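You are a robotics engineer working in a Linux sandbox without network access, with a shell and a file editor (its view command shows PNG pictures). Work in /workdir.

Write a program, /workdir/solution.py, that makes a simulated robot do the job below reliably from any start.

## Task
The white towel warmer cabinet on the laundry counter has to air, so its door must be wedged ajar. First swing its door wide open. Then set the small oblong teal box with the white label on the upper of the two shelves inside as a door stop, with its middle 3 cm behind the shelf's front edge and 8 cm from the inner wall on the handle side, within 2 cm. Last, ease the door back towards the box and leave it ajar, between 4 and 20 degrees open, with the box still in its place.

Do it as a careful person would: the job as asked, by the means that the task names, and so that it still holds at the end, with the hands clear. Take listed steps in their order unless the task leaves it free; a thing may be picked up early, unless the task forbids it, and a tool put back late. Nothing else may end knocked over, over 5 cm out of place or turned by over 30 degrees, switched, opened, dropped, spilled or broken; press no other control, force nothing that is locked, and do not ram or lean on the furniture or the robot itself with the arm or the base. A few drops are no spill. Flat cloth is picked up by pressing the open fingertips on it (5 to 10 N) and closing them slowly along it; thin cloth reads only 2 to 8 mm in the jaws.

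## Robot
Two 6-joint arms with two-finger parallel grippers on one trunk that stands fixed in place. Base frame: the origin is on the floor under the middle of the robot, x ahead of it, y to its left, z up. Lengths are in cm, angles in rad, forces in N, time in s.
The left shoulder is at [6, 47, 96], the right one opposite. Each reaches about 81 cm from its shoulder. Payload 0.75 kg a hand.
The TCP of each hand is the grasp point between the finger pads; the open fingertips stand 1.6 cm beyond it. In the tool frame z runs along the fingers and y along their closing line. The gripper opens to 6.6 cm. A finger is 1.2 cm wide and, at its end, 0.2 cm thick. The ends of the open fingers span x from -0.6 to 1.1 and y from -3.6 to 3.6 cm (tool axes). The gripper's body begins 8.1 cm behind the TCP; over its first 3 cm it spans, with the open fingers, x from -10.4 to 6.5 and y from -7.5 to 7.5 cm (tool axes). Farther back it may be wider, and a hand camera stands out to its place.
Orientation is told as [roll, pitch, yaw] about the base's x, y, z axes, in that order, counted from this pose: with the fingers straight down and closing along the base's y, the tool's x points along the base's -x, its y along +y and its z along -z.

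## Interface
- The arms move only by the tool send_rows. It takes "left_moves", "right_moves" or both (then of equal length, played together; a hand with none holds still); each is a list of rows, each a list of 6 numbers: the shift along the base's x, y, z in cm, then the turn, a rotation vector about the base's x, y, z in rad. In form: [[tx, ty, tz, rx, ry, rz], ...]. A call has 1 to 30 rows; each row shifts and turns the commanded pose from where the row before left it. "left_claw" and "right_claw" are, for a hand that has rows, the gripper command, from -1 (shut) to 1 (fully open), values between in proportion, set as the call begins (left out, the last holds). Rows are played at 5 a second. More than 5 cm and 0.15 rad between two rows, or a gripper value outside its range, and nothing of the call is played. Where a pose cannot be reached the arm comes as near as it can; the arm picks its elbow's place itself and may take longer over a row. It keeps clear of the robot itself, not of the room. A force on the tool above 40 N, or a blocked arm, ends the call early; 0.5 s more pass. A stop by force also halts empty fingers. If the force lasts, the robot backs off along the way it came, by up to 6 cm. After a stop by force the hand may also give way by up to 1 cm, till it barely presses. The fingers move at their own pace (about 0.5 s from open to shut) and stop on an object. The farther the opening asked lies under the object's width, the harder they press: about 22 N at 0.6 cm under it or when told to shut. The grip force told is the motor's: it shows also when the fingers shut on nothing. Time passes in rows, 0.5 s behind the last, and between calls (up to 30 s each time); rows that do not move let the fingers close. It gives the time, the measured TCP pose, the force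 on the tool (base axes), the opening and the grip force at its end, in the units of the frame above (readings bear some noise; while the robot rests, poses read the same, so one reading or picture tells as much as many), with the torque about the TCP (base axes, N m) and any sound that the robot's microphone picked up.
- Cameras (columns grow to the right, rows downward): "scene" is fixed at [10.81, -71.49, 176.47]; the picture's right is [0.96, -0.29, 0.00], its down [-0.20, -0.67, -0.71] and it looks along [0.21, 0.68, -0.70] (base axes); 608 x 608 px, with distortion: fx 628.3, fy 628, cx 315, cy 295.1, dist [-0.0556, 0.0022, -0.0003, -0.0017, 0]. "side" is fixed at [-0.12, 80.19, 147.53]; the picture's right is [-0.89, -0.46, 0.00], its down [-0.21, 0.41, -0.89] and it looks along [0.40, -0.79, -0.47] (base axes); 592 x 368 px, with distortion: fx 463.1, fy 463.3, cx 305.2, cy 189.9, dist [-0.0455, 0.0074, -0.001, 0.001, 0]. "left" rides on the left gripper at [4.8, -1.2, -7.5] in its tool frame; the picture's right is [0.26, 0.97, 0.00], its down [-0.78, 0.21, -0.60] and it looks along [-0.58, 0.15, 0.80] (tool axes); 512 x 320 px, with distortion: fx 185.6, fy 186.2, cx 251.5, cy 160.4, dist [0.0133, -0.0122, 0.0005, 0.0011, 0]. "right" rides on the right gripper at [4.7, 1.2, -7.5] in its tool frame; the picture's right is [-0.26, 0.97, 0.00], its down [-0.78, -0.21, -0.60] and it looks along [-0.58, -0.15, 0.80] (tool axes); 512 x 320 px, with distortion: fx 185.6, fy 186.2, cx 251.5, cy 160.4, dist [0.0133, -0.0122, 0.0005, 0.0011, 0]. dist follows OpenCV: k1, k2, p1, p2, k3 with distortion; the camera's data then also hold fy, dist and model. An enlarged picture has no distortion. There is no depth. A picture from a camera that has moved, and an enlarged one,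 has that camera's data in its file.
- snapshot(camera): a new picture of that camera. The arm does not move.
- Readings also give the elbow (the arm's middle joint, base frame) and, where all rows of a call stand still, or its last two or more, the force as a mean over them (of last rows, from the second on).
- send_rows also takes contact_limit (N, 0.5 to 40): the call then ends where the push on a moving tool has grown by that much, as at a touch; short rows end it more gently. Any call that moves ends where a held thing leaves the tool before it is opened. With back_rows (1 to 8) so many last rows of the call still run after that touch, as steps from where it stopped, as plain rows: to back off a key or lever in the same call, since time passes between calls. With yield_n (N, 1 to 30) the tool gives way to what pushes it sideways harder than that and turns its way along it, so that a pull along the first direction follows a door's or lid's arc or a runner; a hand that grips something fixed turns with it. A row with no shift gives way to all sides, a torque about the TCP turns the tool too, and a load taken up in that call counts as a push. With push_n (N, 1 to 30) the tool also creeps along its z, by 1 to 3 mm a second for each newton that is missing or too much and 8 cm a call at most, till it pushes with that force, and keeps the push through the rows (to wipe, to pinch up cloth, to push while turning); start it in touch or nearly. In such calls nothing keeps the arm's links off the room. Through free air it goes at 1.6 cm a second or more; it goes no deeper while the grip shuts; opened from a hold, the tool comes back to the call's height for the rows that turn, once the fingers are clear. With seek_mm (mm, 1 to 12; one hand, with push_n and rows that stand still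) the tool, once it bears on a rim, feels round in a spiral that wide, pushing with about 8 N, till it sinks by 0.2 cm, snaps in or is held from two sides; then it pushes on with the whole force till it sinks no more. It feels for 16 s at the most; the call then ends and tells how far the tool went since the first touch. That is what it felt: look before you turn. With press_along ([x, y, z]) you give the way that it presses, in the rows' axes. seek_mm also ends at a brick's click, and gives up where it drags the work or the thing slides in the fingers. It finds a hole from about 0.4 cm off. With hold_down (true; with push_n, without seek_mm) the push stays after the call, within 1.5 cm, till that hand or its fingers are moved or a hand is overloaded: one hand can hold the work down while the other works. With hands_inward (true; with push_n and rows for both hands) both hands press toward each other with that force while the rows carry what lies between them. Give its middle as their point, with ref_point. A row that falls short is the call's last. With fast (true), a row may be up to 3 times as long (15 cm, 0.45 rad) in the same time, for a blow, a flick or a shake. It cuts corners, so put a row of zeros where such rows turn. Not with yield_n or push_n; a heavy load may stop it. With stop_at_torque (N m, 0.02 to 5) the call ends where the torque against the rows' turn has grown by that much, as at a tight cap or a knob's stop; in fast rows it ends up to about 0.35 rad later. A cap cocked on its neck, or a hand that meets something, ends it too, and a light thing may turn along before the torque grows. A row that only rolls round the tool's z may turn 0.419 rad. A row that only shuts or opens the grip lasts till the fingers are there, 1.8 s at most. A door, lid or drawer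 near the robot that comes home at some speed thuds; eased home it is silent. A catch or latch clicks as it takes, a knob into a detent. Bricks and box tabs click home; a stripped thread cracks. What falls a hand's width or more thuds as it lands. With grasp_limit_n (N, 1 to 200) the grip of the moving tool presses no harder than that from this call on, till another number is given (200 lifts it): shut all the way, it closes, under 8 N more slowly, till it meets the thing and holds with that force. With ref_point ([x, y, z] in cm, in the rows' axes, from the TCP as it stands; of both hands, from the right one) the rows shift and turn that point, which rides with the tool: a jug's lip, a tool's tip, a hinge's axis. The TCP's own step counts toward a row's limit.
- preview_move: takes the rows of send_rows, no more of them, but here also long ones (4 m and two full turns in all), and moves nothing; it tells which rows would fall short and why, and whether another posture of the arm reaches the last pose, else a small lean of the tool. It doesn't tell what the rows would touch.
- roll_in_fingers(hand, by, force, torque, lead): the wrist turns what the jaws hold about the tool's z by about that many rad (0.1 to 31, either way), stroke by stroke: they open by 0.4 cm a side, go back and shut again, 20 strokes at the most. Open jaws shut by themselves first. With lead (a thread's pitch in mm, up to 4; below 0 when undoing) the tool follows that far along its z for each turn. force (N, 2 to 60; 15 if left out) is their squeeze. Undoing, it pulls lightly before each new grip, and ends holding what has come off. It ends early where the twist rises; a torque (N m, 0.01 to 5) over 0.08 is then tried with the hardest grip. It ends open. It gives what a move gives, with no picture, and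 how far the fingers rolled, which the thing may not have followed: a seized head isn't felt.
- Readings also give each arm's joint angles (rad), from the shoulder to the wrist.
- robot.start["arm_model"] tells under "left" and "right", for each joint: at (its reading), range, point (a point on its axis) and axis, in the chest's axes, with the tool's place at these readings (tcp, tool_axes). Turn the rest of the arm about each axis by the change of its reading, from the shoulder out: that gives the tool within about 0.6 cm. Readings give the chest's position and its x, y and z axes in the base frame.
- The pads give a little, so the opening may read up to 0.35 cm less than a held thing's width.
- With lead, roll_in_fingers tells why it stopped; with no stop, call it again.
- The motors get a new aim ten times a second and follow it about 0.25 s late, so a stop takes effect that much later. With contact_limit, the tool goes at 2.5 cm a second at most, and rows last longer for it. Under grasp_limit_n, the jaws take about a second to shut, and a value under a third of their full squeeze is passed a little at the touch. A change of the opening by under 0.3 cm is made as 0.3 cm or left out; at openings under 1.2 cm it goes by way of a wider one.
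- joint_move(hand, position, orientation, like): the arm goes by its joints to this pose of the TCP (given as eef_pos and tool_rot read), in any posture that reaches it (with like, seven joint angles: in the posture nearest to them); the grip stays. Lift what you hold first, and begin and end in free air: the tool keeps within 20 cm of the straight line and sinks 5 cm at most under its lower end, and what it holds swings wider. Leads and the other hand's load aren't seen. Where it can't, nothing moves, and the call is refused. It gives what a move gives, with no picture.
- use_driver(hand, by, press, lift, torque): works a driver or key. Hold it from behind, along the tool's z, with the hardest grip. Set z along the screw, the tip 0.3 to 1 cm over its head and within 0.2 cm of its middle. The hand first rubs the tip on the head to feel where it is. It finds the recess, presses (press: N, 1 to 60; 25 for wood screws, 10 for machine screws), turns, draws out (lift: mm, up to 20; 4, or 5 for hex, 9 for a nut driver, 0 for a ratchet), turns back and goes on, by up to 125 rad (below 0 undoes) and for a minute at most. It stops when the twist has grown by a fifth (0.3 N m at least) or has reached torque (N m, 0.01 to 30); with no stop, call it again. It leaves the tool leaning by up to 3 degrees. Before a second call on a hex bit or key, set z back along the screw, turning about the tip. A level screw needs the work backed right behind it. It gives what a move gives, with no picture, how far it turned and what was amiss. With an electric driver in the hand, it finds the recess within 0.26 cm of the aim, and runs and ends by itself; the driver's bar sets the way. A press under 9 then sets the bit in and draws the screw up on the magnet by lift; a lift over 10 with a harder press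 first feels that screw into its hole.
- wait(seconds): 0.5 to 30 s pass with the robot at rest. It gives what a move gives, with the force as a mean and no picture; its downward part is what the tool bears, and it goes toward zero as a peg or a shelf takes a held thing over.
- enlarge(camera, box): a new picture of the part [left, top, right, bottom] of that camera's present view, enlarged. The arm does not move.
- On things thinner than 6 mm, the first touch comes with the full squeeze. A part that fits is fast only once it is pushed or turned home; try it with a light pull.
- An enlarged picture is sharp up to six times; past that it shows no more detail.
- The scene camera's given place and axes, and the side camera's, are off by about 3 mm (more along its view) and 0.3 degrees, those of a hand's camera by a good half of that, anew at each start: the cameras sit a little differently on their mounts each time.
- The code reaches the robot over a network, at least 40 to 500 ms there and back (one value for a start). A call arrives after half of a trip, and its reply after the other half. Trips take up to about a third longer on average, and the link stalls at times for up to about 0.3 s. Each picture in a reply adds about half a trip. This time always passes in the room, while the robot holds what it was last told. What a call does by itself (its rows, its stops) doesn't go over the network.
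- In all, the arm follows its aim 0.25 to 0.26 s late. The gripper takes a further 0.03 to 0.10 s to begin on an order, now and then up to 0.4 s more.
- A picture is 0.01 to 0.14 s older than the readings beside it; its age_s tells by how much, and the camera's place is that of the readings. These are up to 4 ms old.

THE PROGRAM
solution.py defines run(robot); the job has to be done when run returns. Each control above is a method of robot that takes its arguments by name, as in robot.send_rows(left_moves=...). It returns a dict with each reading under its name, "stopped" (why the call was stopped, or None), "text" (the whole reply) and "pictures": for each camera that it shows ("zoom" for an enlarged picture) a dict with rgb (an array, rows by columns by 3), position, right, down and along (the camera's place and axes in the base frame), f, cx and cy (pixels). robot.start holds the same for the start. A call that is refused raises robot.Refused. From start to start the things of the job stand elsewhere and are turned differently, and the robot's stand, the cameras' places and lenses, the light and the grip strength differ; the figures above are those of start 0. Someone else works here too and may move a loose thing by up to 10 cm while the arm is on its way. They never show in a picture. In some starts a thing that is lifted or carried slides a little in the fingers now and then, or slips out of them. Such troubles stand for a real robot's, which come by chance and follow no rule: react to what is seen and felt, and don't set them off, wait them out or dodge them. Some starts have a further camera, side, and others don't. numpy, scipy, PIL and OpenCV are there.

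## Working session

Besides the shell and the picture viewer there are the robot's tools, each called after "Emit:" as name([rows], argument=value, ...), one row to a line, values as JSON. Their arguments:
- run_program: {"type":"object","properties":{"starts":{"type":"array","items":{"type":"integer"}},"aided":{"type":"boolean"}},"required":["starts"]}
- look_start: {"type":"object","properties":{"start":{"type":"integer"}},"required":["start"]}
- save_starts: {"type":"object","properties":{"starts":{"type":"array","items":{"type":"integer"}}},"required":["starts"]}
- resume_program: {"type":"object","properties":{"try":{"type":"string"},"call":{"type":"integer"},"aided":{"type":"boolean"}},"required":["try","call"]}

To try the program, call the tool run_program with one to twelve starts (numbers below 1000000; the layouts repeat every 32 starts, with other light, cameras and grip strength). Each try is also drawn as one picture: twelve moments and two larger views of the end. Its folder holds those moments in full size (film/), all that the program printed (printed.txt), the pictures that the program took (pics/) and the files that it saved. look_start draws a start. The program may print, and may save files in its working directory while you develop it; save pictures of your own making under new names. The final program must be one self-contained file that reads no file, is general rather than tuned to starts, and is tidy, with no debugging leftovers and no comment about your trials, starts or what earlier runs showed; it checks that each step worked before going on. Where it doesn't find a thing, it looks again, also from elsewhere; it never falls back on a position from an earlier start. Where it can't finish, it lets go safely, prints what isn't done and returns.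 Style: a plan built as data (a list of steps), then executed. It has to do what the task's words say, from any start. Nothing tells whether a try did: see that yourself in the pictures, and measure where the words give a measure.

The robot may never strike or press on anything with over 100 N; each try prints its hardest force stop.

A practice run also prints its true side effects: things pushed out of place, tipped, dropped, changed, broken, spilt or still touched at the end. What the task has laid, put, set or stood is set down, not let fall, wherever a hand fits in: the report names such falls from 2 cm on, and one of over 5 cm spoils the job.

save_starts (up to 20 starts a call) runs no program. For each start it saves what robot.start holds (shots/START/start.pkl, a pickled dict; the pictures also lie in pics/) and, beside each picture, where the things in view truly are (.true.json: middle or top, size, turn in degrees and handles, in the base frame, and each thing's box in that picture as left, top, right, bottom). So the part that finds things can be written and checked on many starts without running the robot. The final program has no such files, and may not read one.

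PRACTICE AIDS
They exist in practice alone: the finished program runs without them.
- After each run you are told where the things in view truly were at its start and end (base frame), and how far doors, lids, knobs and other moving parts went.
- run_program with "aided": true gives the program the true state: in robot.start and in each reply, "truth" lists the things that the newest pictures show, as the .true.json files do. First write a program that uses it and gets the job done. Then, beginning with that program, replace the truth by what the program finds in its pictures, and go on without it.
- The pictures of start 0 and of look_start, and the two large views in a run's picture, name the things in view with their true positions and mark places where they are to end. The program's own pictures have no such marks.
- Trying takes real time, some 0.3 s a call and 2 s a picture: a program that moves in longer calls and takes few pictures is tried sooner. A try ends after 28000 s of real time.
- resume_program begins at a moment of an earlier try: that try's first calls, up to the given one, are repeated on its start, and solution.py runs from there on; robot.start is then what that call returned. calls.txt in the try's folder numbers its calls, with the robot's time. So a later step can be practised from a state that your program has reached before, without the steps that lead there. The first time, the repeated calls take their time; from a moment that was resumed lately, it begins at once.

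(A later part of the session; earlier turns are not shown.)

```bash
cd /workdir; ls; ls runs | tail -20; wc -l src/*.py; cat mklib.sh mkdev.sh pr.sh
```

```text
build.sh
dev.py
ed.py
lib.py
mkdev.sh
mklib.sh
mont.py
o1.py
o2.py
o3.py
o4.py
o5.py
o6.py
o7.py
o8.py
pics
pr.sh
rstat.py
runs
shots
show.py
showlog.py
sim.py
solution.py
src
src_bak1
start0
summ.py
t1.py
t10.py
t11.py
t12.py
t13.py
t14.py
t15.py
t16.py
t2.py
t3.py
t4.py
t5.py
t6.py
t7.py
t8.py
t9.py
v
vis.py
019_start27
019_start28
019_start30
019_start31
021_start12
021_start16
021_start20
021_start21
021_start23
021_start26
021_start27
021_start29
021_start5
021_start8
022_start0
022_start1
022_start2
022_start3
022_start7
022_start8
   42 src/a_head.py
   88 src/b_geom.py
  157 src/c_arm.py
  226 src/d_plan.py
  416 src/e_see.py
  121 src/f_rig.py
  388 src/g_job.py
   69 src/x_dev.py
   23 src/x_drop.py
   73 src/x_exp.py
 1603 total
cd /workdir; cat src/a_head.py src/b_geom.py src/c_arm.py src/d_plan.py src/e_see.py src/f_rig.py src/g_job.py > lib.py
cd /workdir; sh mklib.sh; (cat lib.py; echo; echo "NO_SIDE=${1:-0}"; cat src/x_dev.py; echo; [ -n "$2" ] && cat src/$2) > solution.py; python -c "import ast;ast.parse(open('solution.py').read())"
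sed -e "s/\['stops so far[^']*'\]//" -e 's/  */ /g' "$1/debug.txt" | grep -v "^{" | cut -c1-${2:-200}
```

```bash
cd /workdir; cat src/a_head.py src/b_geom.py src/c_arm.py
```

```text
"""Wedges the towel warmer's door ajar with the teal box.

Lengths are in cm and angles in rad. The cabinet's frame has its origin on the floor under
the door's hinge, x into the cabinet, y towards the hinge side and z up.
"""
import itertools
from collections import namedtuple
from functools import cached_property

import cv2
import numpy as np
from scipy.optimize import least_squares
from scipy.spatial.transform import Rotation

DEG = np.pi / 180
HANDS = ("left", "right")
OTHER = {"left": "right", "right": "left"}

# The cabinet's shape and what stands round it, as (low corner, high corner) in its frame.
DOOR = ((0.0, -41.8, 87.1), (2.6, 0.2, 114.9))
BODY = ((3.3, -41.8, 86.9), (30.9, 0.3, 114.9))
PLINTH = ((1.5, -41.3, 82.2), (29.5, -0.3, 86.9))
MOUTH = ((-38.8, 89.7), (-2.8, 112.1))
RIM = ((-40.4, 87.9), (-1.2, 113.9))
SHELF_FRONT, SHELF_Z = 3.9, 100.8
SHELF = ((SHELF_FRONT, MOUTH[0][0], SHELF_Z - 1.2), (28.0, MOUTH[1][0], SHELF_Z))
HANDLE = np.array([-4.0, -38.3, 101.0])
COUNTER_Z = 81.0
COUNTER = ((-23.5, -200.0, 0.0), (35.0, 4.3, COUNTER_Z))
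WALLS = (((-31.5, 7.7, 0.0), (200.0, 25.0, 250.0)),
         ((34.5, -200.0, 0.0), (200.0, 25.0, 250.0)),
         ((-200.0, 7.7, 0.0), (-105.0, 25.0, 250.0)),
         ((-5.0, 25.0, 0.0), (200.0, 150.0, 250.0)),
         ((0.0, -200.0, 150.0), (35.0, 7.7, 250.0)))
BOX_SIZE = np.array([11.0, 5.6, 5.5])
BOX = (-BOX_SIZE / 2, BOX_SIZE / 2)

# What the task asks for: the box's middle in the cabinet's frame, and the door's angles.
BOX_GOAL = np.array([SHELF_FRONT + 3.0, MOUTH[0][0] + 8.0, SHELF_Z + BOX_SIZE[2] / 2])
WIDE, AJAR = 96 * DEG, 11 * DEG


# ---------------------------------------------------------------- geometry

def options(*values):
    """All combinations of the values, one array for each kind."""
    return np.array(list(itertools.product(*values)), float).T


def rot(axis, angle):
    """Rotation matrices about the axis 0, 1 or 2, for one angle or an array of them."""
    angle = np.asarray(angle, float)
    i, j = (axis + 1) % 3, (axis + 2) % 3
    m = np.zeros(angle.shape + (3, 3))
    m[..., axis, axis] = 1
    m[..., i, i] = m[..., j, j] = np.cos(angle)
    m[..., j, i] = np.sin(angle)
    m[..., i, j] = -np.sin(angle)
    return m


def pose(place=(0, 0, 0), turn=np.eye(3)):
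    """4 x 4 poses from places and rotation matrices."""
    place, turn = np.asarray(place, float), np.asarray(turn, float)
    m = np.zeros(np.broadcast_shapes(place.shape[:-1], turn.shape[:-2]) + (4, 4))
    m[..., :3, :3], m[..., :3, 3], m[..., 3, 3] = turn, place, 1
    return m


def apply(frame, points):
    return np.asarray(points, float) @ np.swapaxes(frame[..., :3, :3], -1, -2) + (
        frame[..., None, :3, 3] if frame.ndim > 2 else frame[:3, 3])


def inv(frame):
    return np.linalg.inv(frame)


def shifted(frame, shift):
    """The pose moved along the base's axes."""
    return pose(shift) @ frame


def backed(tool, distance):
    """The tool's pose drawn back along its fingers."""
    return tool @ pose((0, 0, -distance))


def moved(frame, parameters):
    """The pose shifted and then turned about its own origin, by rows of six numbers."""
    turn = Rotation.from_rotvec(parameters[..., 3:6]).as_matrix()
    return pose(frame[:3, 3] + parameters[..., :3], turn @ frame[:3, :3])


def change(a, b):
    """The six numbers that move pose a to pose b."""
    turn = Rotation.from_matrix(b[..., :3, :3] @ np.swapaxes(a[..., :3, :3], -1, -2))
    return np.concatenate([b[..., :3, 3] - a[..., :3, 3], turn.as_rotvec()], -1)


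def apart(a, b):
    """How far two poses are apart, with a turn of 10 degrees counted as about 2 cm."""
    gap = change(a, b)
    return max(np.linalg.norm(gap[:3]), 12 * np.linalg.norm(gap[3:]))


def wrap(angle):
    return (angle + np.pi) % (2 * np.pi) - np.pi


def aim(heading, dip, roll=0.0):
    """Tool axes with the fingers pointing along a heading and dipping below the level."""
    return rot(2, heading) @ rot(1, np.pi / 2 + np.asarray(dip)) @ rot(2, roll)


def line(a, b, count):
    return moved(a, np.outer(np.linspace(0, 1, count), change(a, b)))


def door_frame(cabinet, angle):
    return cabinet @ pose(turn=rot(2, -np.asarray(angle)))


def box_distance(points, frame, corners):
    """Signed distance of points from a block that is given by two corners in a frame."""
    low, high = np.asarray(corners, float)
    d = np.abs(apply(inv(frame), points) - (low + high) / 2) - (high - low) / 2
    return np.linalg.norm(np.maximum(d, 0), axis=-1) + np.minimum(d.max(-1), 0)


# ---------------------------------------------------------------- the arms' model

UPPER_ARM = np.array([6.0, 0.0, 30.0])
FOREARM, HAND_LENGTH, JAW_OPEN = 30.0, 20.0, 6.6
JOINT_LOW = np.array([-2.9, -1.65, 0.42, -2.85, 0.2, -2.85])
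JOINT_HIGH = np.array([2.9, 1.15, 2.95, 2.85, 2.1, 2.85])
ROBOT_BLOCKS = (((-25.0, -66.0, 0.0), (22.0, 66.0, 84.0)), ((-24.0, -9.0, 0.0), (0.0, 9.0, 200.0)))

# Balls (x, y, z, radius) that cover the upper arm, the forearm and the hand.
UPPER_BALLS = [(0, y, 3, 3.2) for y in (-2.7, 2.7)] + [(0, 0, z, 3) for z in range(8, 27, 3)] + [
    (x, y, 30, 3) for x in (0.5, 6) for y in (-3, 3)]
FORE_BALLS = [(0, y, 3, 3) for y in (-2.5, 2.5)] + [(0, 0, z, 3) for z in (8, 11, 14, 18)] + [
    (0, y, z, 3) for z in (22, 26, 30) for y in (-2, 2)]
PALM_BALLS = [(-1, 0, -16, 4), (-1, 0, -12, 4), (-6, 0, -12, 2.2), (-8.6, -1, -11.3, 2.5),
              (-8.6, 1, -11.3, 2.5), (4.8, -1, -8, 1.9), (4.8, 1, -8, 1.9)] + [
    (-0.3, y, -9.5, 2.6) for y in (-5.6, -2.8, 0, 2.8, 5.6)]
FINGER_BALLS = [(-0.9, 1.9, -5.8, 1.9), (0.9, 1.9, -5.8, 1.9), (0, 1.4, -3.3, 1.5),
                (0.1, 1.0, -1.6, 1.1), (0.2, 0.6, -0.2, 0.8), (0.25, 0.15, 1.15, 0.5)]
HAND_FROM = len(UPPER_BALLS) + len(FORE_BALLS)
FINGERS_FROM = HAND_FROM + len(PALM_BALLS)
LOAD_FROM = FINGERS_FROM + 2 * len(FINGER_BALLS)


class Arm:
    """Kinematics of one arm. Both arms' joints count in the right arm's senses."""

    def __init__(self, hand, start):
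        model = start["arm_model"][hand]
        self.hand = hand
        self.mount = self.shoulder = np.add(model["point"][1], start["chest position"])
        sense = np.sign(model["axis"][0][2])
        self.senses = np.array([sense, 1, 1, sense, 1, sense])
        self.offsets, self.sightings, self.load = np.zeros(6), [], []

    def joints(self, reading):
        return np.delete(reading[self.hand + "_joint angles"], 2) * self.senses + self.offsets

    def calibrate(self, q, tool, weight):
        """Learns how the joints lie off their readings, from where the tool was seen to be at q."""
        elsewhere = [(r, t, 0.95 * w) for r, t, w in self.sightings if np.linalg.norm(change(t, tool)[:3]) > 2.5]
        self.sightings = elsewhere + [(q - self.offsets, tool, weight)]
        reads, tools, weights = map(np.array, zip(*self.sightings))
        likely = np.r_[np.array([1.5, 1, 1.2, 4, 2.5, 2.5]) * DEG, 0.5, 0.5, 0.5]

        def misfit(x):
            model = shifted(self.links(reads + x[:6])[2], self.mount + x[6:] - self.shoulder)
            return np.r_[(change(model, tools) * np.outer(weights, [4, 4, 4, 130, 130, 130])).ravel(), x / likely]

        x = least_squares(misfit, np.zeros(9), x_scale=likely, loss="soft_l1").x
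        self.offsets, self.shoulder = x[:6], self.mount + x[6:]

    def links(self, q):
        """Poses of the upper arm, the forearm and the tool."""
        q = np.moveaxis(np.asarray(q), -1, 0)
        upper = pose(self.shoulder, rot(2, q[0]) @ rot(1, q[1]))
        fore = upper @ pose(UPPER_ARM, rot(1, q[2]))
        wrist = fore @ pose((0, 0, FOREARM), rot(2, q[3]) @ rot(1, q[4]) @ rot(2, q[5]))
        return upper, fore, wrist @ pose((0, 0, HAND_LENGTH))

    def solve(self, tool):
        """Joint angles for tool poses, and their room to the limits (below 0: out of reach)."""
        w = tool[..., :3, 3] - HAND_LENGTH * tool[..., :3, 2] - self.shoulder
        out, span = np.hypot(w[..., 0], w[..., 1]), np.linalg.norm(w, axis=-1)
        length, lean = np.linalg.norm(UPPER_ARM), np.arctan2(UPPER_ARM[0], UPPER_ARM[2])
        bend = np.arccos(np.clip((span ** 2 - length ** 2 - FOREARM ** 2) / (2 * length * FOREARM), -1, 1))
        waist = np.arctan2(w[..., 1], w[..., 0])
        lift = np.arctan2(out, w[..., 2]) - lean - np.arctan2(
            FOREARM * np.sin(bend), length + FOREARM * np.cos(bend))
        m = np.swapaxes(rot(2, waist) @ rot(1, lift + bend + lean), -1, -2) @ tool[..., :3, :3]
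        q = np.stack([waist, lift, bend + lean, np.arctan2(m[..., 1, 2], m[..., 0, 2]),
                      np.arccos(np.clip(m[..., 2, 2], -1, 1)), np.arctan2(m[..., 2, 1], -m[..., 2, 0])], -1)
        return q, self.room(q)

    def room(self, q):
        wrist = apply(self.links(q)[1], [(0, 0, FOREARM)]).reshape(np.shape(q)[:-1] + (3,)) - self.shoulder
        out = wrist[..., 0] * np.cos(q[..., 0]) + wrist[..., 1] * np.sin(q[..., 0])
        return np.minimum(np.minimum(q - JOINT_LOW, JOINT_HIGH - q).min(-1), (out - 4) / 20)

    def balls(self, q, opening):
        """Middles and radii of the balls that cover the arm, for an array of postures."""
        fingers = [(x, s * (y + opening / 2), z, r) for s in (-1, 1) for x, y, z, r in FINGER_BALLS]
        parts = [np.array(p, float) for p in (UPPER_BALLS, FORE_BALLS, PALM_BALLS + fingers + self.load)]
        middles = [apply(f, p[:, :3]) for f, p in zip(self.links(np.atleast_2d(q)), parts)]
        return np.concatenate(middles, 1), np.concatenate([p[:, 3] for p in parts])

    def blocks(self, q):
        """The arm as an obstacle to the other one."""
        return list(zip(self.links(q), (((-3, -6, 0), (9, 6, 33)), ((-3, -5, 0), (3, 5, 33)),
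                                        ((-11, -8, -20), (6.5, 8, 1.6)))))

    def gaps(self, q, opening, blocks, own=True):
        """Each ball's distance from the blocks and, with own, the hand's from its own arm."""
        middles, radii = self.balls(q, opening)
        gap = np.min([box_distance(middles, *block) for block in blocks], 0)
        if own:
            for block in ((self.links(np.atleast_2d(q))[0], ((-2, -3, 0), (2, 3, 30))),
                          (pose(self.shoulder), ((-7, -7, -15), (7, 7, 4)))):
                gap[:, HAND_FROM:] = np.minimum(gap[:, HAND_FROM:], box_distance(middles[:, HAND_FROM:], *block))
        return gap - radii


def joint_span(a, b):
    """How far two postures are apart; the wrist's joints count for less."""
    return np.linalg.norm((b - a) * (1.0, 1.0, 0.8, 0.35, 0.45, 0.25), axis=-1)


def find_route(start, goal, slack, rng):
    """Joint postures from start to goal along which slack(postures) stays at 0 or more."""
    def walk(a, b):
        return np.linspace(a, b, int(joint_span(a, b) / 0.025) + 2)

    def free(a, b):
        return slack(walk(a, b)).min() >= 0

    def grow(tree, target, reach):
        nodes, parents = tree
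        near = int(np.argmin(joint_span(np.array(nodes), target)))
        share = min(1.0, reach / max(joint_span(nodes[near], target), 1e-9))
        steps = walk(nodes[near], nodes[near] + share * (target - nodes[near]))
        blocked = np.flatnonzero(slack(steps) < 0)
        last = blocked[0] - 1 if len(blocked) else len(steps) - 1
        if last > 0:
            nodes.append(steps[last])
            parents.append(near)
        return last > 0, share == 1.0 and not len(blocked)

    def branch(tree):
        nodes, parents = tree
        index, chain = len(nodes) - 1, []
        while index >= 0:
            chain.append(nodes[index])
            index = parents[index]
        return chain

    if free(start, goal):
        return np.array([start, goal])
    trees = ([start], [-1]), ([goal], [-1])
    for turn in range(2500):
        own, other = trees[turn % 2], trees[1 - turn % 2]
        target = rng.uniform(JOINT_LOW, JOINT_HIGH)
        if turn % 8 < 6:
            centre = start + rng.uniform() * (goal - start)
            target = np.clip(centre + rng.normal(0, 0.6, 6), JOINT_LOW, JOINT_HIGH)
        if grow(own, target, 0.5)[0] and grow(other, own[0][-1], np.inf)[1]:
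            break
    else:
        return None
    route = np.array(branch(trees[0])[::-1] + branch(trees[1])[1:])
    for _ in range(150):
        along = np.r_[0, np.cumsum(joint_span(route[:-1], route[1:]))]
        cut = np.sort(rng.uniform(-0.1, 1.1, 2).clip(0, 1)) * along[-1]
        a, b = np.array([np.interp(cut, along, joint) for joint in route.T]).T
        if ((along > cut[0]) & (along < cut[1])).any() and free(a, b):
            route = np.vstack([route[along < cut[0]], a, b, route[along > cut[1]]])
    return route
```

```bash
cd /workdir; cat src/d_plan.py src/f_rig.py
```

```text
# ---------------------------------------------------------------- choosing poses

HANDLE_BLOCK = ((-4.6, -39.0, 95.0), (0.0, -37.6, 107.0))
CLUTTER = (COUNTER[0], (*COUNTER[1][:2], COUNTER_Z + 6))
CASING = ((BODY[0], (BODY[1][0], MOUTH[0][0], BODY[1][2])), ((BODY[0][0], MOUTH[1][0], BODY[0][2]), BODY[1]),
          ((*BODY[0][:2], MOUTH[1][1]), BODY[1]))
SILL = (BODY[0], (*BODY[1][:2], MOUTH[0][1]))
COUNTER_PLACES = [(-14, y, COUNTER_Z + BOX_SIZE[2] / 2) for y in (-44, -36, -28)]
LEAD_IN = 7 * DEG

# Where a hand looks from: its place, heading and dip in the cabinet's frame.
SHELF_LOOKOUT = (BOX_GOAL + (-23, 0, 6), 0.0, 38 * DEG)
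GAP_LOOKOUT = (np.array([-9.0, -52.0, 109.0]), 60 * DEG, 40 * DEG)
BOX_LOOKOUTS = [(np.array([-24.0, y, 104.0]), 0.0, 68 * DEG) for y in (-42, -22, -62)] + [SHELF_LOOKOUT]

# Margins in cm: the least that will do, and one that needs no bettering.
SAFE, GOOD = 1.2, 3.0


def room_blocks(cabinet, solids=(BODY, COUNTER)):
    """What the arms keep clear of, as (frame, corners)."""
    return [(cabinet, c) for c in (*solids, PLINTH, *WALLS)] + [(np.eye(4), c) for c in ROBOT_BLOCKS]


def door_blocks(cabinet, angle):
    return [(door_frame(cabinet, angle), c) for c in (DOOR, HANDLE_BLOCK)]


def rate(arm, tools, opening, blocks, touched=()):
    """Margin of tool poses: the lesser of their clearance and their room in the joints, in cm.

    The fingers may come near the blocks in touched; their load is left out. Also gives the joint angles.
    """
    q, room = arm.solve(tools)
    margin = np.where(room > 0, SAFE + 10 * room, 10 * room)
    reached = room > 0
    if reached.any():
        gap = arm.gaps(q[reached], opening, blocks)[:, :LOAD_FROM].min(1)
        middles, radii = arm.balls(q[reached], opening)
        for block in touched:
            gap = np.minimum(gap, (box_distance(middles, *block) - radii)[:, :FINGERS_FROM].min(1))
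        margin[reached] = np.minimum(margin[reached], gap)
    return margin, q


def rate_stages(arm, stages):
    """Margins [stage, candidate] of moves through stages (tools, opening, blocks, touched)."""
    margins, postures = zip(*(rate(arm, *stage) for stage in stages))
    margins = np.array(margins)
    margins[1:][np.abs(np.diff(postures, axis=0)).max(-1) > 2.0] = -1
    return margins


def handle_grasps():
    """Tool poses on the handle in the door's frame, and a penalty for the slanting ones."""
    heading, dip = options(np.arange(-30, 51, 10) * DEG, np.arange(20, 56, 5) * DEG)
    return pose(HANDLE + (0.2, 0, 0), aim(heading, dip)), np.abs(heading) + np.abs(dip - 30 * DEG)


def plan_pull(arms, cabinet, angles, blocks):
    """For each of the angles the best (margin, hand, grasp) to pull the door there by its handle."""
    grasps, penalty = handle_grasps()
    best = [(-np.inf, None, None)] * len(angles)
    for hand, arm in arms.items():
        near = backed(grasps, 7)
        stages = [(door_frame(cabinet, a) @ grasps, 1.0, blocks, door_blocks(cabinet, a)) for a in angles]
        held = np.minimum.accumulate(rate_stages(arm, stages))
        away = np.array([rate(arm, door_frame(cabinet, a) @ near, JAW_OPEN,
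                              blocks + door_blocks(cabinet, a))[0] for a in angles])
        for k, margin in enumerate(np.minimum(held, np.minimum(away, away[0]))):
            n = np.argmax(np.minimum(margin, GOOD) - 0.5 * penalty)
            if margin[n] > best[k][0]:
                best[k] = (margin[n], hand, grasps[n])
    return best


def push_styles():
    """Ways to hold the shut fingers against the door: radius, height, follow, slant, dip, roll."""
    return options((27, 33, 39), (99, 111.5), (0, 0.6), np.arange(-75, 76, 25) * DEG,
                   np.array([15, 35, 55, 75, 90]) * DEG, np.array([-90, 0, 90]) * DEG).T


def push_poses(arm, cabinet, angle, styles, opening_it):
    """Tool poses in which the shut fingers just touch the door's inner or outer face."""
    radius, height, follow, slant, dip, roll = styles.T
    door = door_frame(cabinet, angle)
    side, face = (1, DOOR[1][0]) if opening_it else (-1, DOOR[0][0])
    place = apply(door, np.stack([np.full_like(radius, face), -radius, height], 1))
    bearing = np.arctan2(*(place - arm.shoulder).T[1::-1])
    halfway = apply(door_frame(cabinet, 55 * DEG), HANDLE) - arm.shoulder
    with_door = np.arctan2(halfway[1], halfway[0]) + 55 * DEG - angle
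    turn = aim(bearing + follow * wrap(with_door - bearing) + slant, dip, roll)
    fingers = np.array([(x, s * y, z, r) for s in (-1, 1) for x, y, z, r in FINGER_BALLS])
    tools = pose(place + 6 * side * door[:3, 0], turn)
    for _ in range(4):
        gap = (box_distance(apply(tools, fingers[:, :3]), door, DOOR) - fingers[:, 3]).min(1)
        tools[:, :3, 3] -= side * gap[:, None] * door[:3, 0]
    return tools


def rate_pushes(arm, cabinet, angles, opening_it, blocks):
    """Margins [angle, style] while pushing, and where the hand waits just off the door."""
    styles = push_styles()
    lead = -LEAD_IN if opening_it else LEAD_IN
    stages, off = [], []
    for angle in angles:
        door, handle = door_blocks(cabinet, angle)
        tools = push_poses(arm, cabinet, angle, styles, opening_it)
        stages.append((tools, 0.0, blocks + [handle], [door]))
        tools = push_poses(arm, cabinet, angle + lead, styles, opening_it)
        off.append(rate(arm, tools, 0.0, blocks + [door, handle])[0])
    return rate_stages(arm, stages), np.array(off)


def plan_push(arms, cabinet, start, goal, blocks):
    """The best (margin, hand, style, angle) for a push from start to goal, or for its first part."""
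    angles = np.linspace(start, goal, int(abs(goal - start) / (7 * DEG)) + 2)
    styles = push_styles()
    rated = {hand: rate_pushes(arm, cabinet, angles, goal > start, blocks) for hand, arm in arms.items()}

    def best(first, last):
        found = []
        for hand, (on, off) in rated.items():
            margin = np.minimum(on[first:last + 1].min(0), np.minimum(off[first], off[last]))
            n = np.argmax(np.minimum(margin, GOOD + 1) + 0.2 * on[first:last + 1].mean(0).clip(max=6))
            found.append((margin[n], hand, styles[n], angles[last]))
        return max(found, key=lambda f: f[0])

    last = len(angles) - 1
    whole = best(0, last)
    parts = [(min(best(0, k)[0], best(k, last)[0]), k) for k in range(1, last)]
    if whole[0] >= GOOD - 0.5 or not parts or whole[0] >= max(parts)[0] - 0.5:
        return whole
    return best(0, max(parts)[1])


def plan_rest(arm, q, blocks, keep_off):
    """A folded tool pose near the posture q, clear of the blocks and well away from those in keep_off."""
    postures = options(np.arange(-120, 121, 10) * DEG, np.arange(-1.0, 0.1, 0.25), (1.2, 1.6, 2.0, 2.4),
                       (0, q[3].clip(-1.5, 1.5)), (0.8, 1.3, 1.8), (0, q[5].clip(-1.5, 1.5))).T
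    postures = postures[arm.room(postures) > 0.15]
    gap = np.minimum(arm.gaps(postures, JAW_OPEN, blocks).min(1), 5)
    away = np.minimum(arm.gaps(postures, JAW_OPEN, keep_off, False).min(1), 14)
    return arm.links(postures[np.argmax(3 * gap + away - 3 * joint_span(postures, q))])[2]


def plan_look(arms, cabinet, lookout, blocks):
    """The best (margin, hand, tool) to look from about a place, heading and dip in the cabinet's frame."""
    place, heading, dip = lookout
    swerve, up, ahead = options(np.arange(-30, 31, 15) * DEG, (0, 3), (-3, 0, 3))
    tools = cabinet @ pose(place + np.stack([ahead, 0 * up, up], 1), aim(heading + swerve, dip))
    penalty = np.abs(swerve) + 0.03 * (np.abs(ahead) + up)
    margins = {hand: np.minimum(rate(arm, tools, JAW_OPEN, blocks)[0], GOOD) - penalty for hand, arm in arms.items()}
    hand = max(margins, key=lambda h: margins[h].max())
    return margins[hand].max(), hand, tools[margins[hand].argmax()]


def box_grasps():
    """Tool poses on the box in its frame, and a penalty for the shallow and the less handy ones."""
    along, up, dip = options((-3.6, -3.0, -2.2, 0.0, 2.2), (-0.2, 0.6), np.r_[25:50:5, 60:121:15] * DEG)
    grasps = pose(np.stack([along, 0 * up, up], 1), aim(0, dip))
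    palm = np.array(PALM_BALLS)
    free = (box_distance(apply(grasps, palm[:, :3]), np.eye(4), BOX) - palm[:, 3]).min(1) > 1.5
    return grasps[free], (0.03 * np.abs(along) + 0.3 * up + 0.3 * np.abs(dip - 32 * DEG))[free]


def squared(grasp):
    """The grasp as it is once the pads have drawn the box to their middle and lie flat on it."""
    return pose(grasp[:3, 3] * (1, 0, 1), aim(0, np.arctan2(-grasp[2, 2], grasp[0, 2])))


def way_out(cabinet, box):
    """The shifts that take the box from where it rests into free air."""
    depth, _, height = apply(inv(cabinet), box[:3, 3])
    if height < MOUTH[0][1]:
        return [np.array([0, 0, 4.0])]
    return [np.array([0, 0, 2.3]), cabinet[:3, :3] @ (-6.5 - depth, 0, 2.3)]


def rate_handling(arm, cabinet, angle, box, grasps):
    """Margins for taking the box from a pose, or for leaving it there, with each of the grasps."""
    tools = box @ grasps
    blocks = room_blocks(cabinet, CASING) + door_blocks(cabinet, angle)
    floors = [(cabinet, c) for c in (COUNTER, SILL, SHELF)]
    stages = [backed(tools, 9), tools] + [shifted(tools, shift) for shift in way_out(cabinet, box)]
    return rate_stages(arm, [(stage, JAW_OPEN, blocks, floors) for stage in stages]).min(0)


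def resting_poses(cabinet, places):
    """Box poses at the places in the cabinet's frame; the straight ones first."""
    return np.array([cabinet @ pose(place, rot(2, (yaw + flip) * DEG))
                     for yaw in (0, -5, 5, -10, 10) for place in places for flip in (0, 180)])


def plan_set_down(arm, cabinet, angle, grasps, boxes):
    """For each grasp the best margin for leaving the box in one of the poses, and that pose.

    A nearly straight elbow is avoided, as the joints' friction then reads as a large force.
    """
    margins = np.array([rate_handling(arm, cabinet, angle, box, grasps) for box in boxes])
    stretch = (1.0 - arm.solve(boxes[:, None] @ grasps)[0][..., 2]).clip(0)
    best = np.argmax(np.minimum(margins, 2.0) - 2.5 * stretch - 0.3 * np.linspace(0, 1, len(boxes))[:, None], 0)
    return margins[best, np.arange(len(grasps))], boxes[best]


def plan_pick(arms, cabinet, angle, box):
    """The best (margin, hand, box, grasp), with the box's frame turned to suit the grasp.

    A grasp that also serves on the shelf comes first, then one that can lay the box down better.
    """
    grasps, penalty = box_grasps()
    turns = [pose(turn=rot(2, flip) @ rot(0, roll)) for flip, roll in options((0, np.pi), np.arange(4) * np.pi / 2).T]
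    for places in ([BOX_GOAL], COUNTER_PLACES):
        found = []
        for hand, arm in arms.items():
            leaving = plan_set_down(arm, cabinet, angle, grasps, resting_poses(cabinet, places))[0]
            for turn in turns:
                margin = np.minimum(rate_handling(arm, cabinet, angle, box @ turn, grasps), leaving)
                merit = np.minimum(margin, 2.2) - penalty
                found.append((merit.max(), margin[merit.argmax()], hand, box @ turn, grasps[merit.argmax()]))
        best = max(found, key=lambda f: f[0])[1:]
        if best[0] >= SAFE:
            break
    return best


# ---------------------------------------------------------------- moving the arms

class Rig:
    """The robot's controls in terms of true tool poses, with the newest readings."""

    def __init__(self, robot):
        self.robot, self.reading = robot, robot.start
        self.arms = {hand: Arm(hand, robot.start) for hand in HANDS}
        self.trims = {camera: np.eye(4) for camera in robot.start["pictures"] if camera not in HANDS}
        self.rng = np.random.default_rng(0)
        self.stopped = False

    def joints(self, hand):
        return self.arms[hand].joints(self.reading)

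    def tool(self, hand):
        return self.arms[hand].links(self.joints(hand))[2]

    def opening(self, hand):
        return self.reading[hand + "_grip_width"]

    def view(self, camera):
        """A new picture, with its camera put where it has been found to be."""
        view = View(self.robot.snapshot(camera=camera)["pictures"][camera])
        if camera in HANDS:
            roll, pitch, yaw = self.reading[camera + "_tool_rot"]
            read = pose(self.reading[camera + "_eef_pos"], rot(2, yaw) @ rot(1, pitch) @ rot(0, roll) @ rot(1, np.pi))
            view.frame = self.tool(camera) @ inv(read) @ view.frame
            view.hide_fingers(self.tool(camera), self.opening(camera))
        else:
            view.frame = self.trims[camera] @ view.frame
        for hand in set(HANDS) - {camera}:
            middles, radii = self.arms[hand].balls(self.joints(hand), self.opening(hand))
            view.hide_balls(middles[0], radii)
        return view

    def fixed_views(self):
        return [self.view(camera) for camera in self.trims]

    def send(self, hand, rows, **settings):
        """Plays the rows; tells whether they ran without a stop."""
        self.reading = self.robot.send_rows(**{hand + "_moves": rows.tolist()}, **settings)
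        self.stopped = bool(self.reading["stopped"])
        return not self.stopped

    def grip(self, hand, opening):
        """Opens or shuts the fingers; gives the opening that they reach."""
        if abs(self.opening(hand) - opening) > 0.15:
            self.send(hand, np.zeros((6, 6)), **{hand + "_claw": 2 * opening / JAW_OPEN - 1})
        return self.opening(hand)

    def follow(self, hand, tools, step):
        """Moves through the poses by step cm a row; tells whether the hand got to the last."""
        arm = self.arms[hand]
        way = np.vstack([line(a, b, 5)[1:] for a, b in zip([self.tool(hand), *tools], tools)])
        postures = np.vstack([self.joints(hand), arm.solve(way)[0]])
        reads = arm.links(postures - arm.offsets)[2]
        moves = change(reads[:-1], reads[1:])
        costs = np.max([np.linalg.norm(moves[:, :3], axis=1) / step, np.linalg.norm(moves[:, 3:], axis=1) / (0.04 * step),
                        np.abs(wrap(np.diff(postures, axis=0))).max(1) / 0.16], 0) + 1e-6
        along = np.r_[0, np.cumsum(costs)]
        marks = np.linspace(0, along[-1], int(along[-1]) + 2)
        parts = np.minimum(np.searchsorted(along, marks, "right"), len(costs)) - 1
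        aims = np.array([moved(reads[i], moves[i] * (at - along[i]) / costs[i]) for i, at in zip(parts, marks)])
        for part in np.array_split(np.arange(1, len(aims)), len(aims) // 20 + 1):
            if not self.send(hand, change(aims[part - 1], aims[part])):
                return False
            if apart(arm.links(self.joints(hand) - arm.offsets)[2], aims[part[-1]]) > 3.0:
                return False
        return True

    def draw_back(self, hand, distance):
        """Backs the hand away along its fingers, taking the move up again after a stop."""
        target = backed(self.tool(hand), distance)
        return any(self.follow(hand, [target], 1.0) for _ in range(3))

    def settle(self, hand, target, within=0.3, rounds=4):
        """Takes out what the soft joints have left between the hand and the pose."""
        for _ in range(rounds):
            if apart(self.tool(hand), target) < within or not self.follow(hand, [target], 1.0):
                break
        return apart(self.tool(hand), target) < 1.2

    def route(self, hand, target, blocks, care):
        """Tool poses from here to the target, or None. Care, from 0 to 1, widens the margins on the way."""
        arm, opening = self.arms[hand], self.opening(hand)
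        ends = np.array([self.joints(hand), arm.solve(target)[0]])
        wanted = np.r_[care * np.array([0.9, 0.4, 0.08]), np.full(arm.balls(ends, opening)[1].shape, 0.35 + 0.15 * care)]

        def margins(q):
            return np.column_stack([q[:, 2], q[:, 4], arm.room(q), arm.gaps(q, opening, blocks) / 10])

        at_ends = margins(ends)

        def slack(q):
            far = np.maximum(np.linalg.norm(q[:, None] - ends, axis=-1, keepdims=True) - 0.1, 0)
            return (margins(q) - np.minimum((at_ends - 0.04 + 0.4 * far).min(1), wanted)).min(1)

        way = line(self.tool(hand), target, 40)
        postures = arm.solve(way)[0]
        if np.abs(np.diff(np.vstack([ends[0], postures]), axis=0)).max() < 0.25 and slack(postures).min() >= 0:
            return way
        corners = find_route(*ends, slack, self.rng)
        if corners is None:
            return None
        return arm.links(np.vstack([np.linspace(a, b, int(np.abs(b - a).max() / 0.03) + 2)[1:]
                                    for a, b in itertools.pairwise(corners)]))[2]

    def travel(self, hand, target, blocks, step=2.5):
        """Moves through free air, round the blocks and the other arm; tells whether the hand got there."""
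        blocks = blocks + self.arms[OTHER[hand]].blocks(self.joints(OTHER[hand]))
        for _ in range(4):
            ways = (self.route(hand, target, blocks, care) for care in (1, 0.5, 0))
            way = next((way for way in ways if way is not None), None)
            if way is None:
                break
            if self.follow(hand, way, step):
                return True
            if self.stopped:
                break
        return False
```

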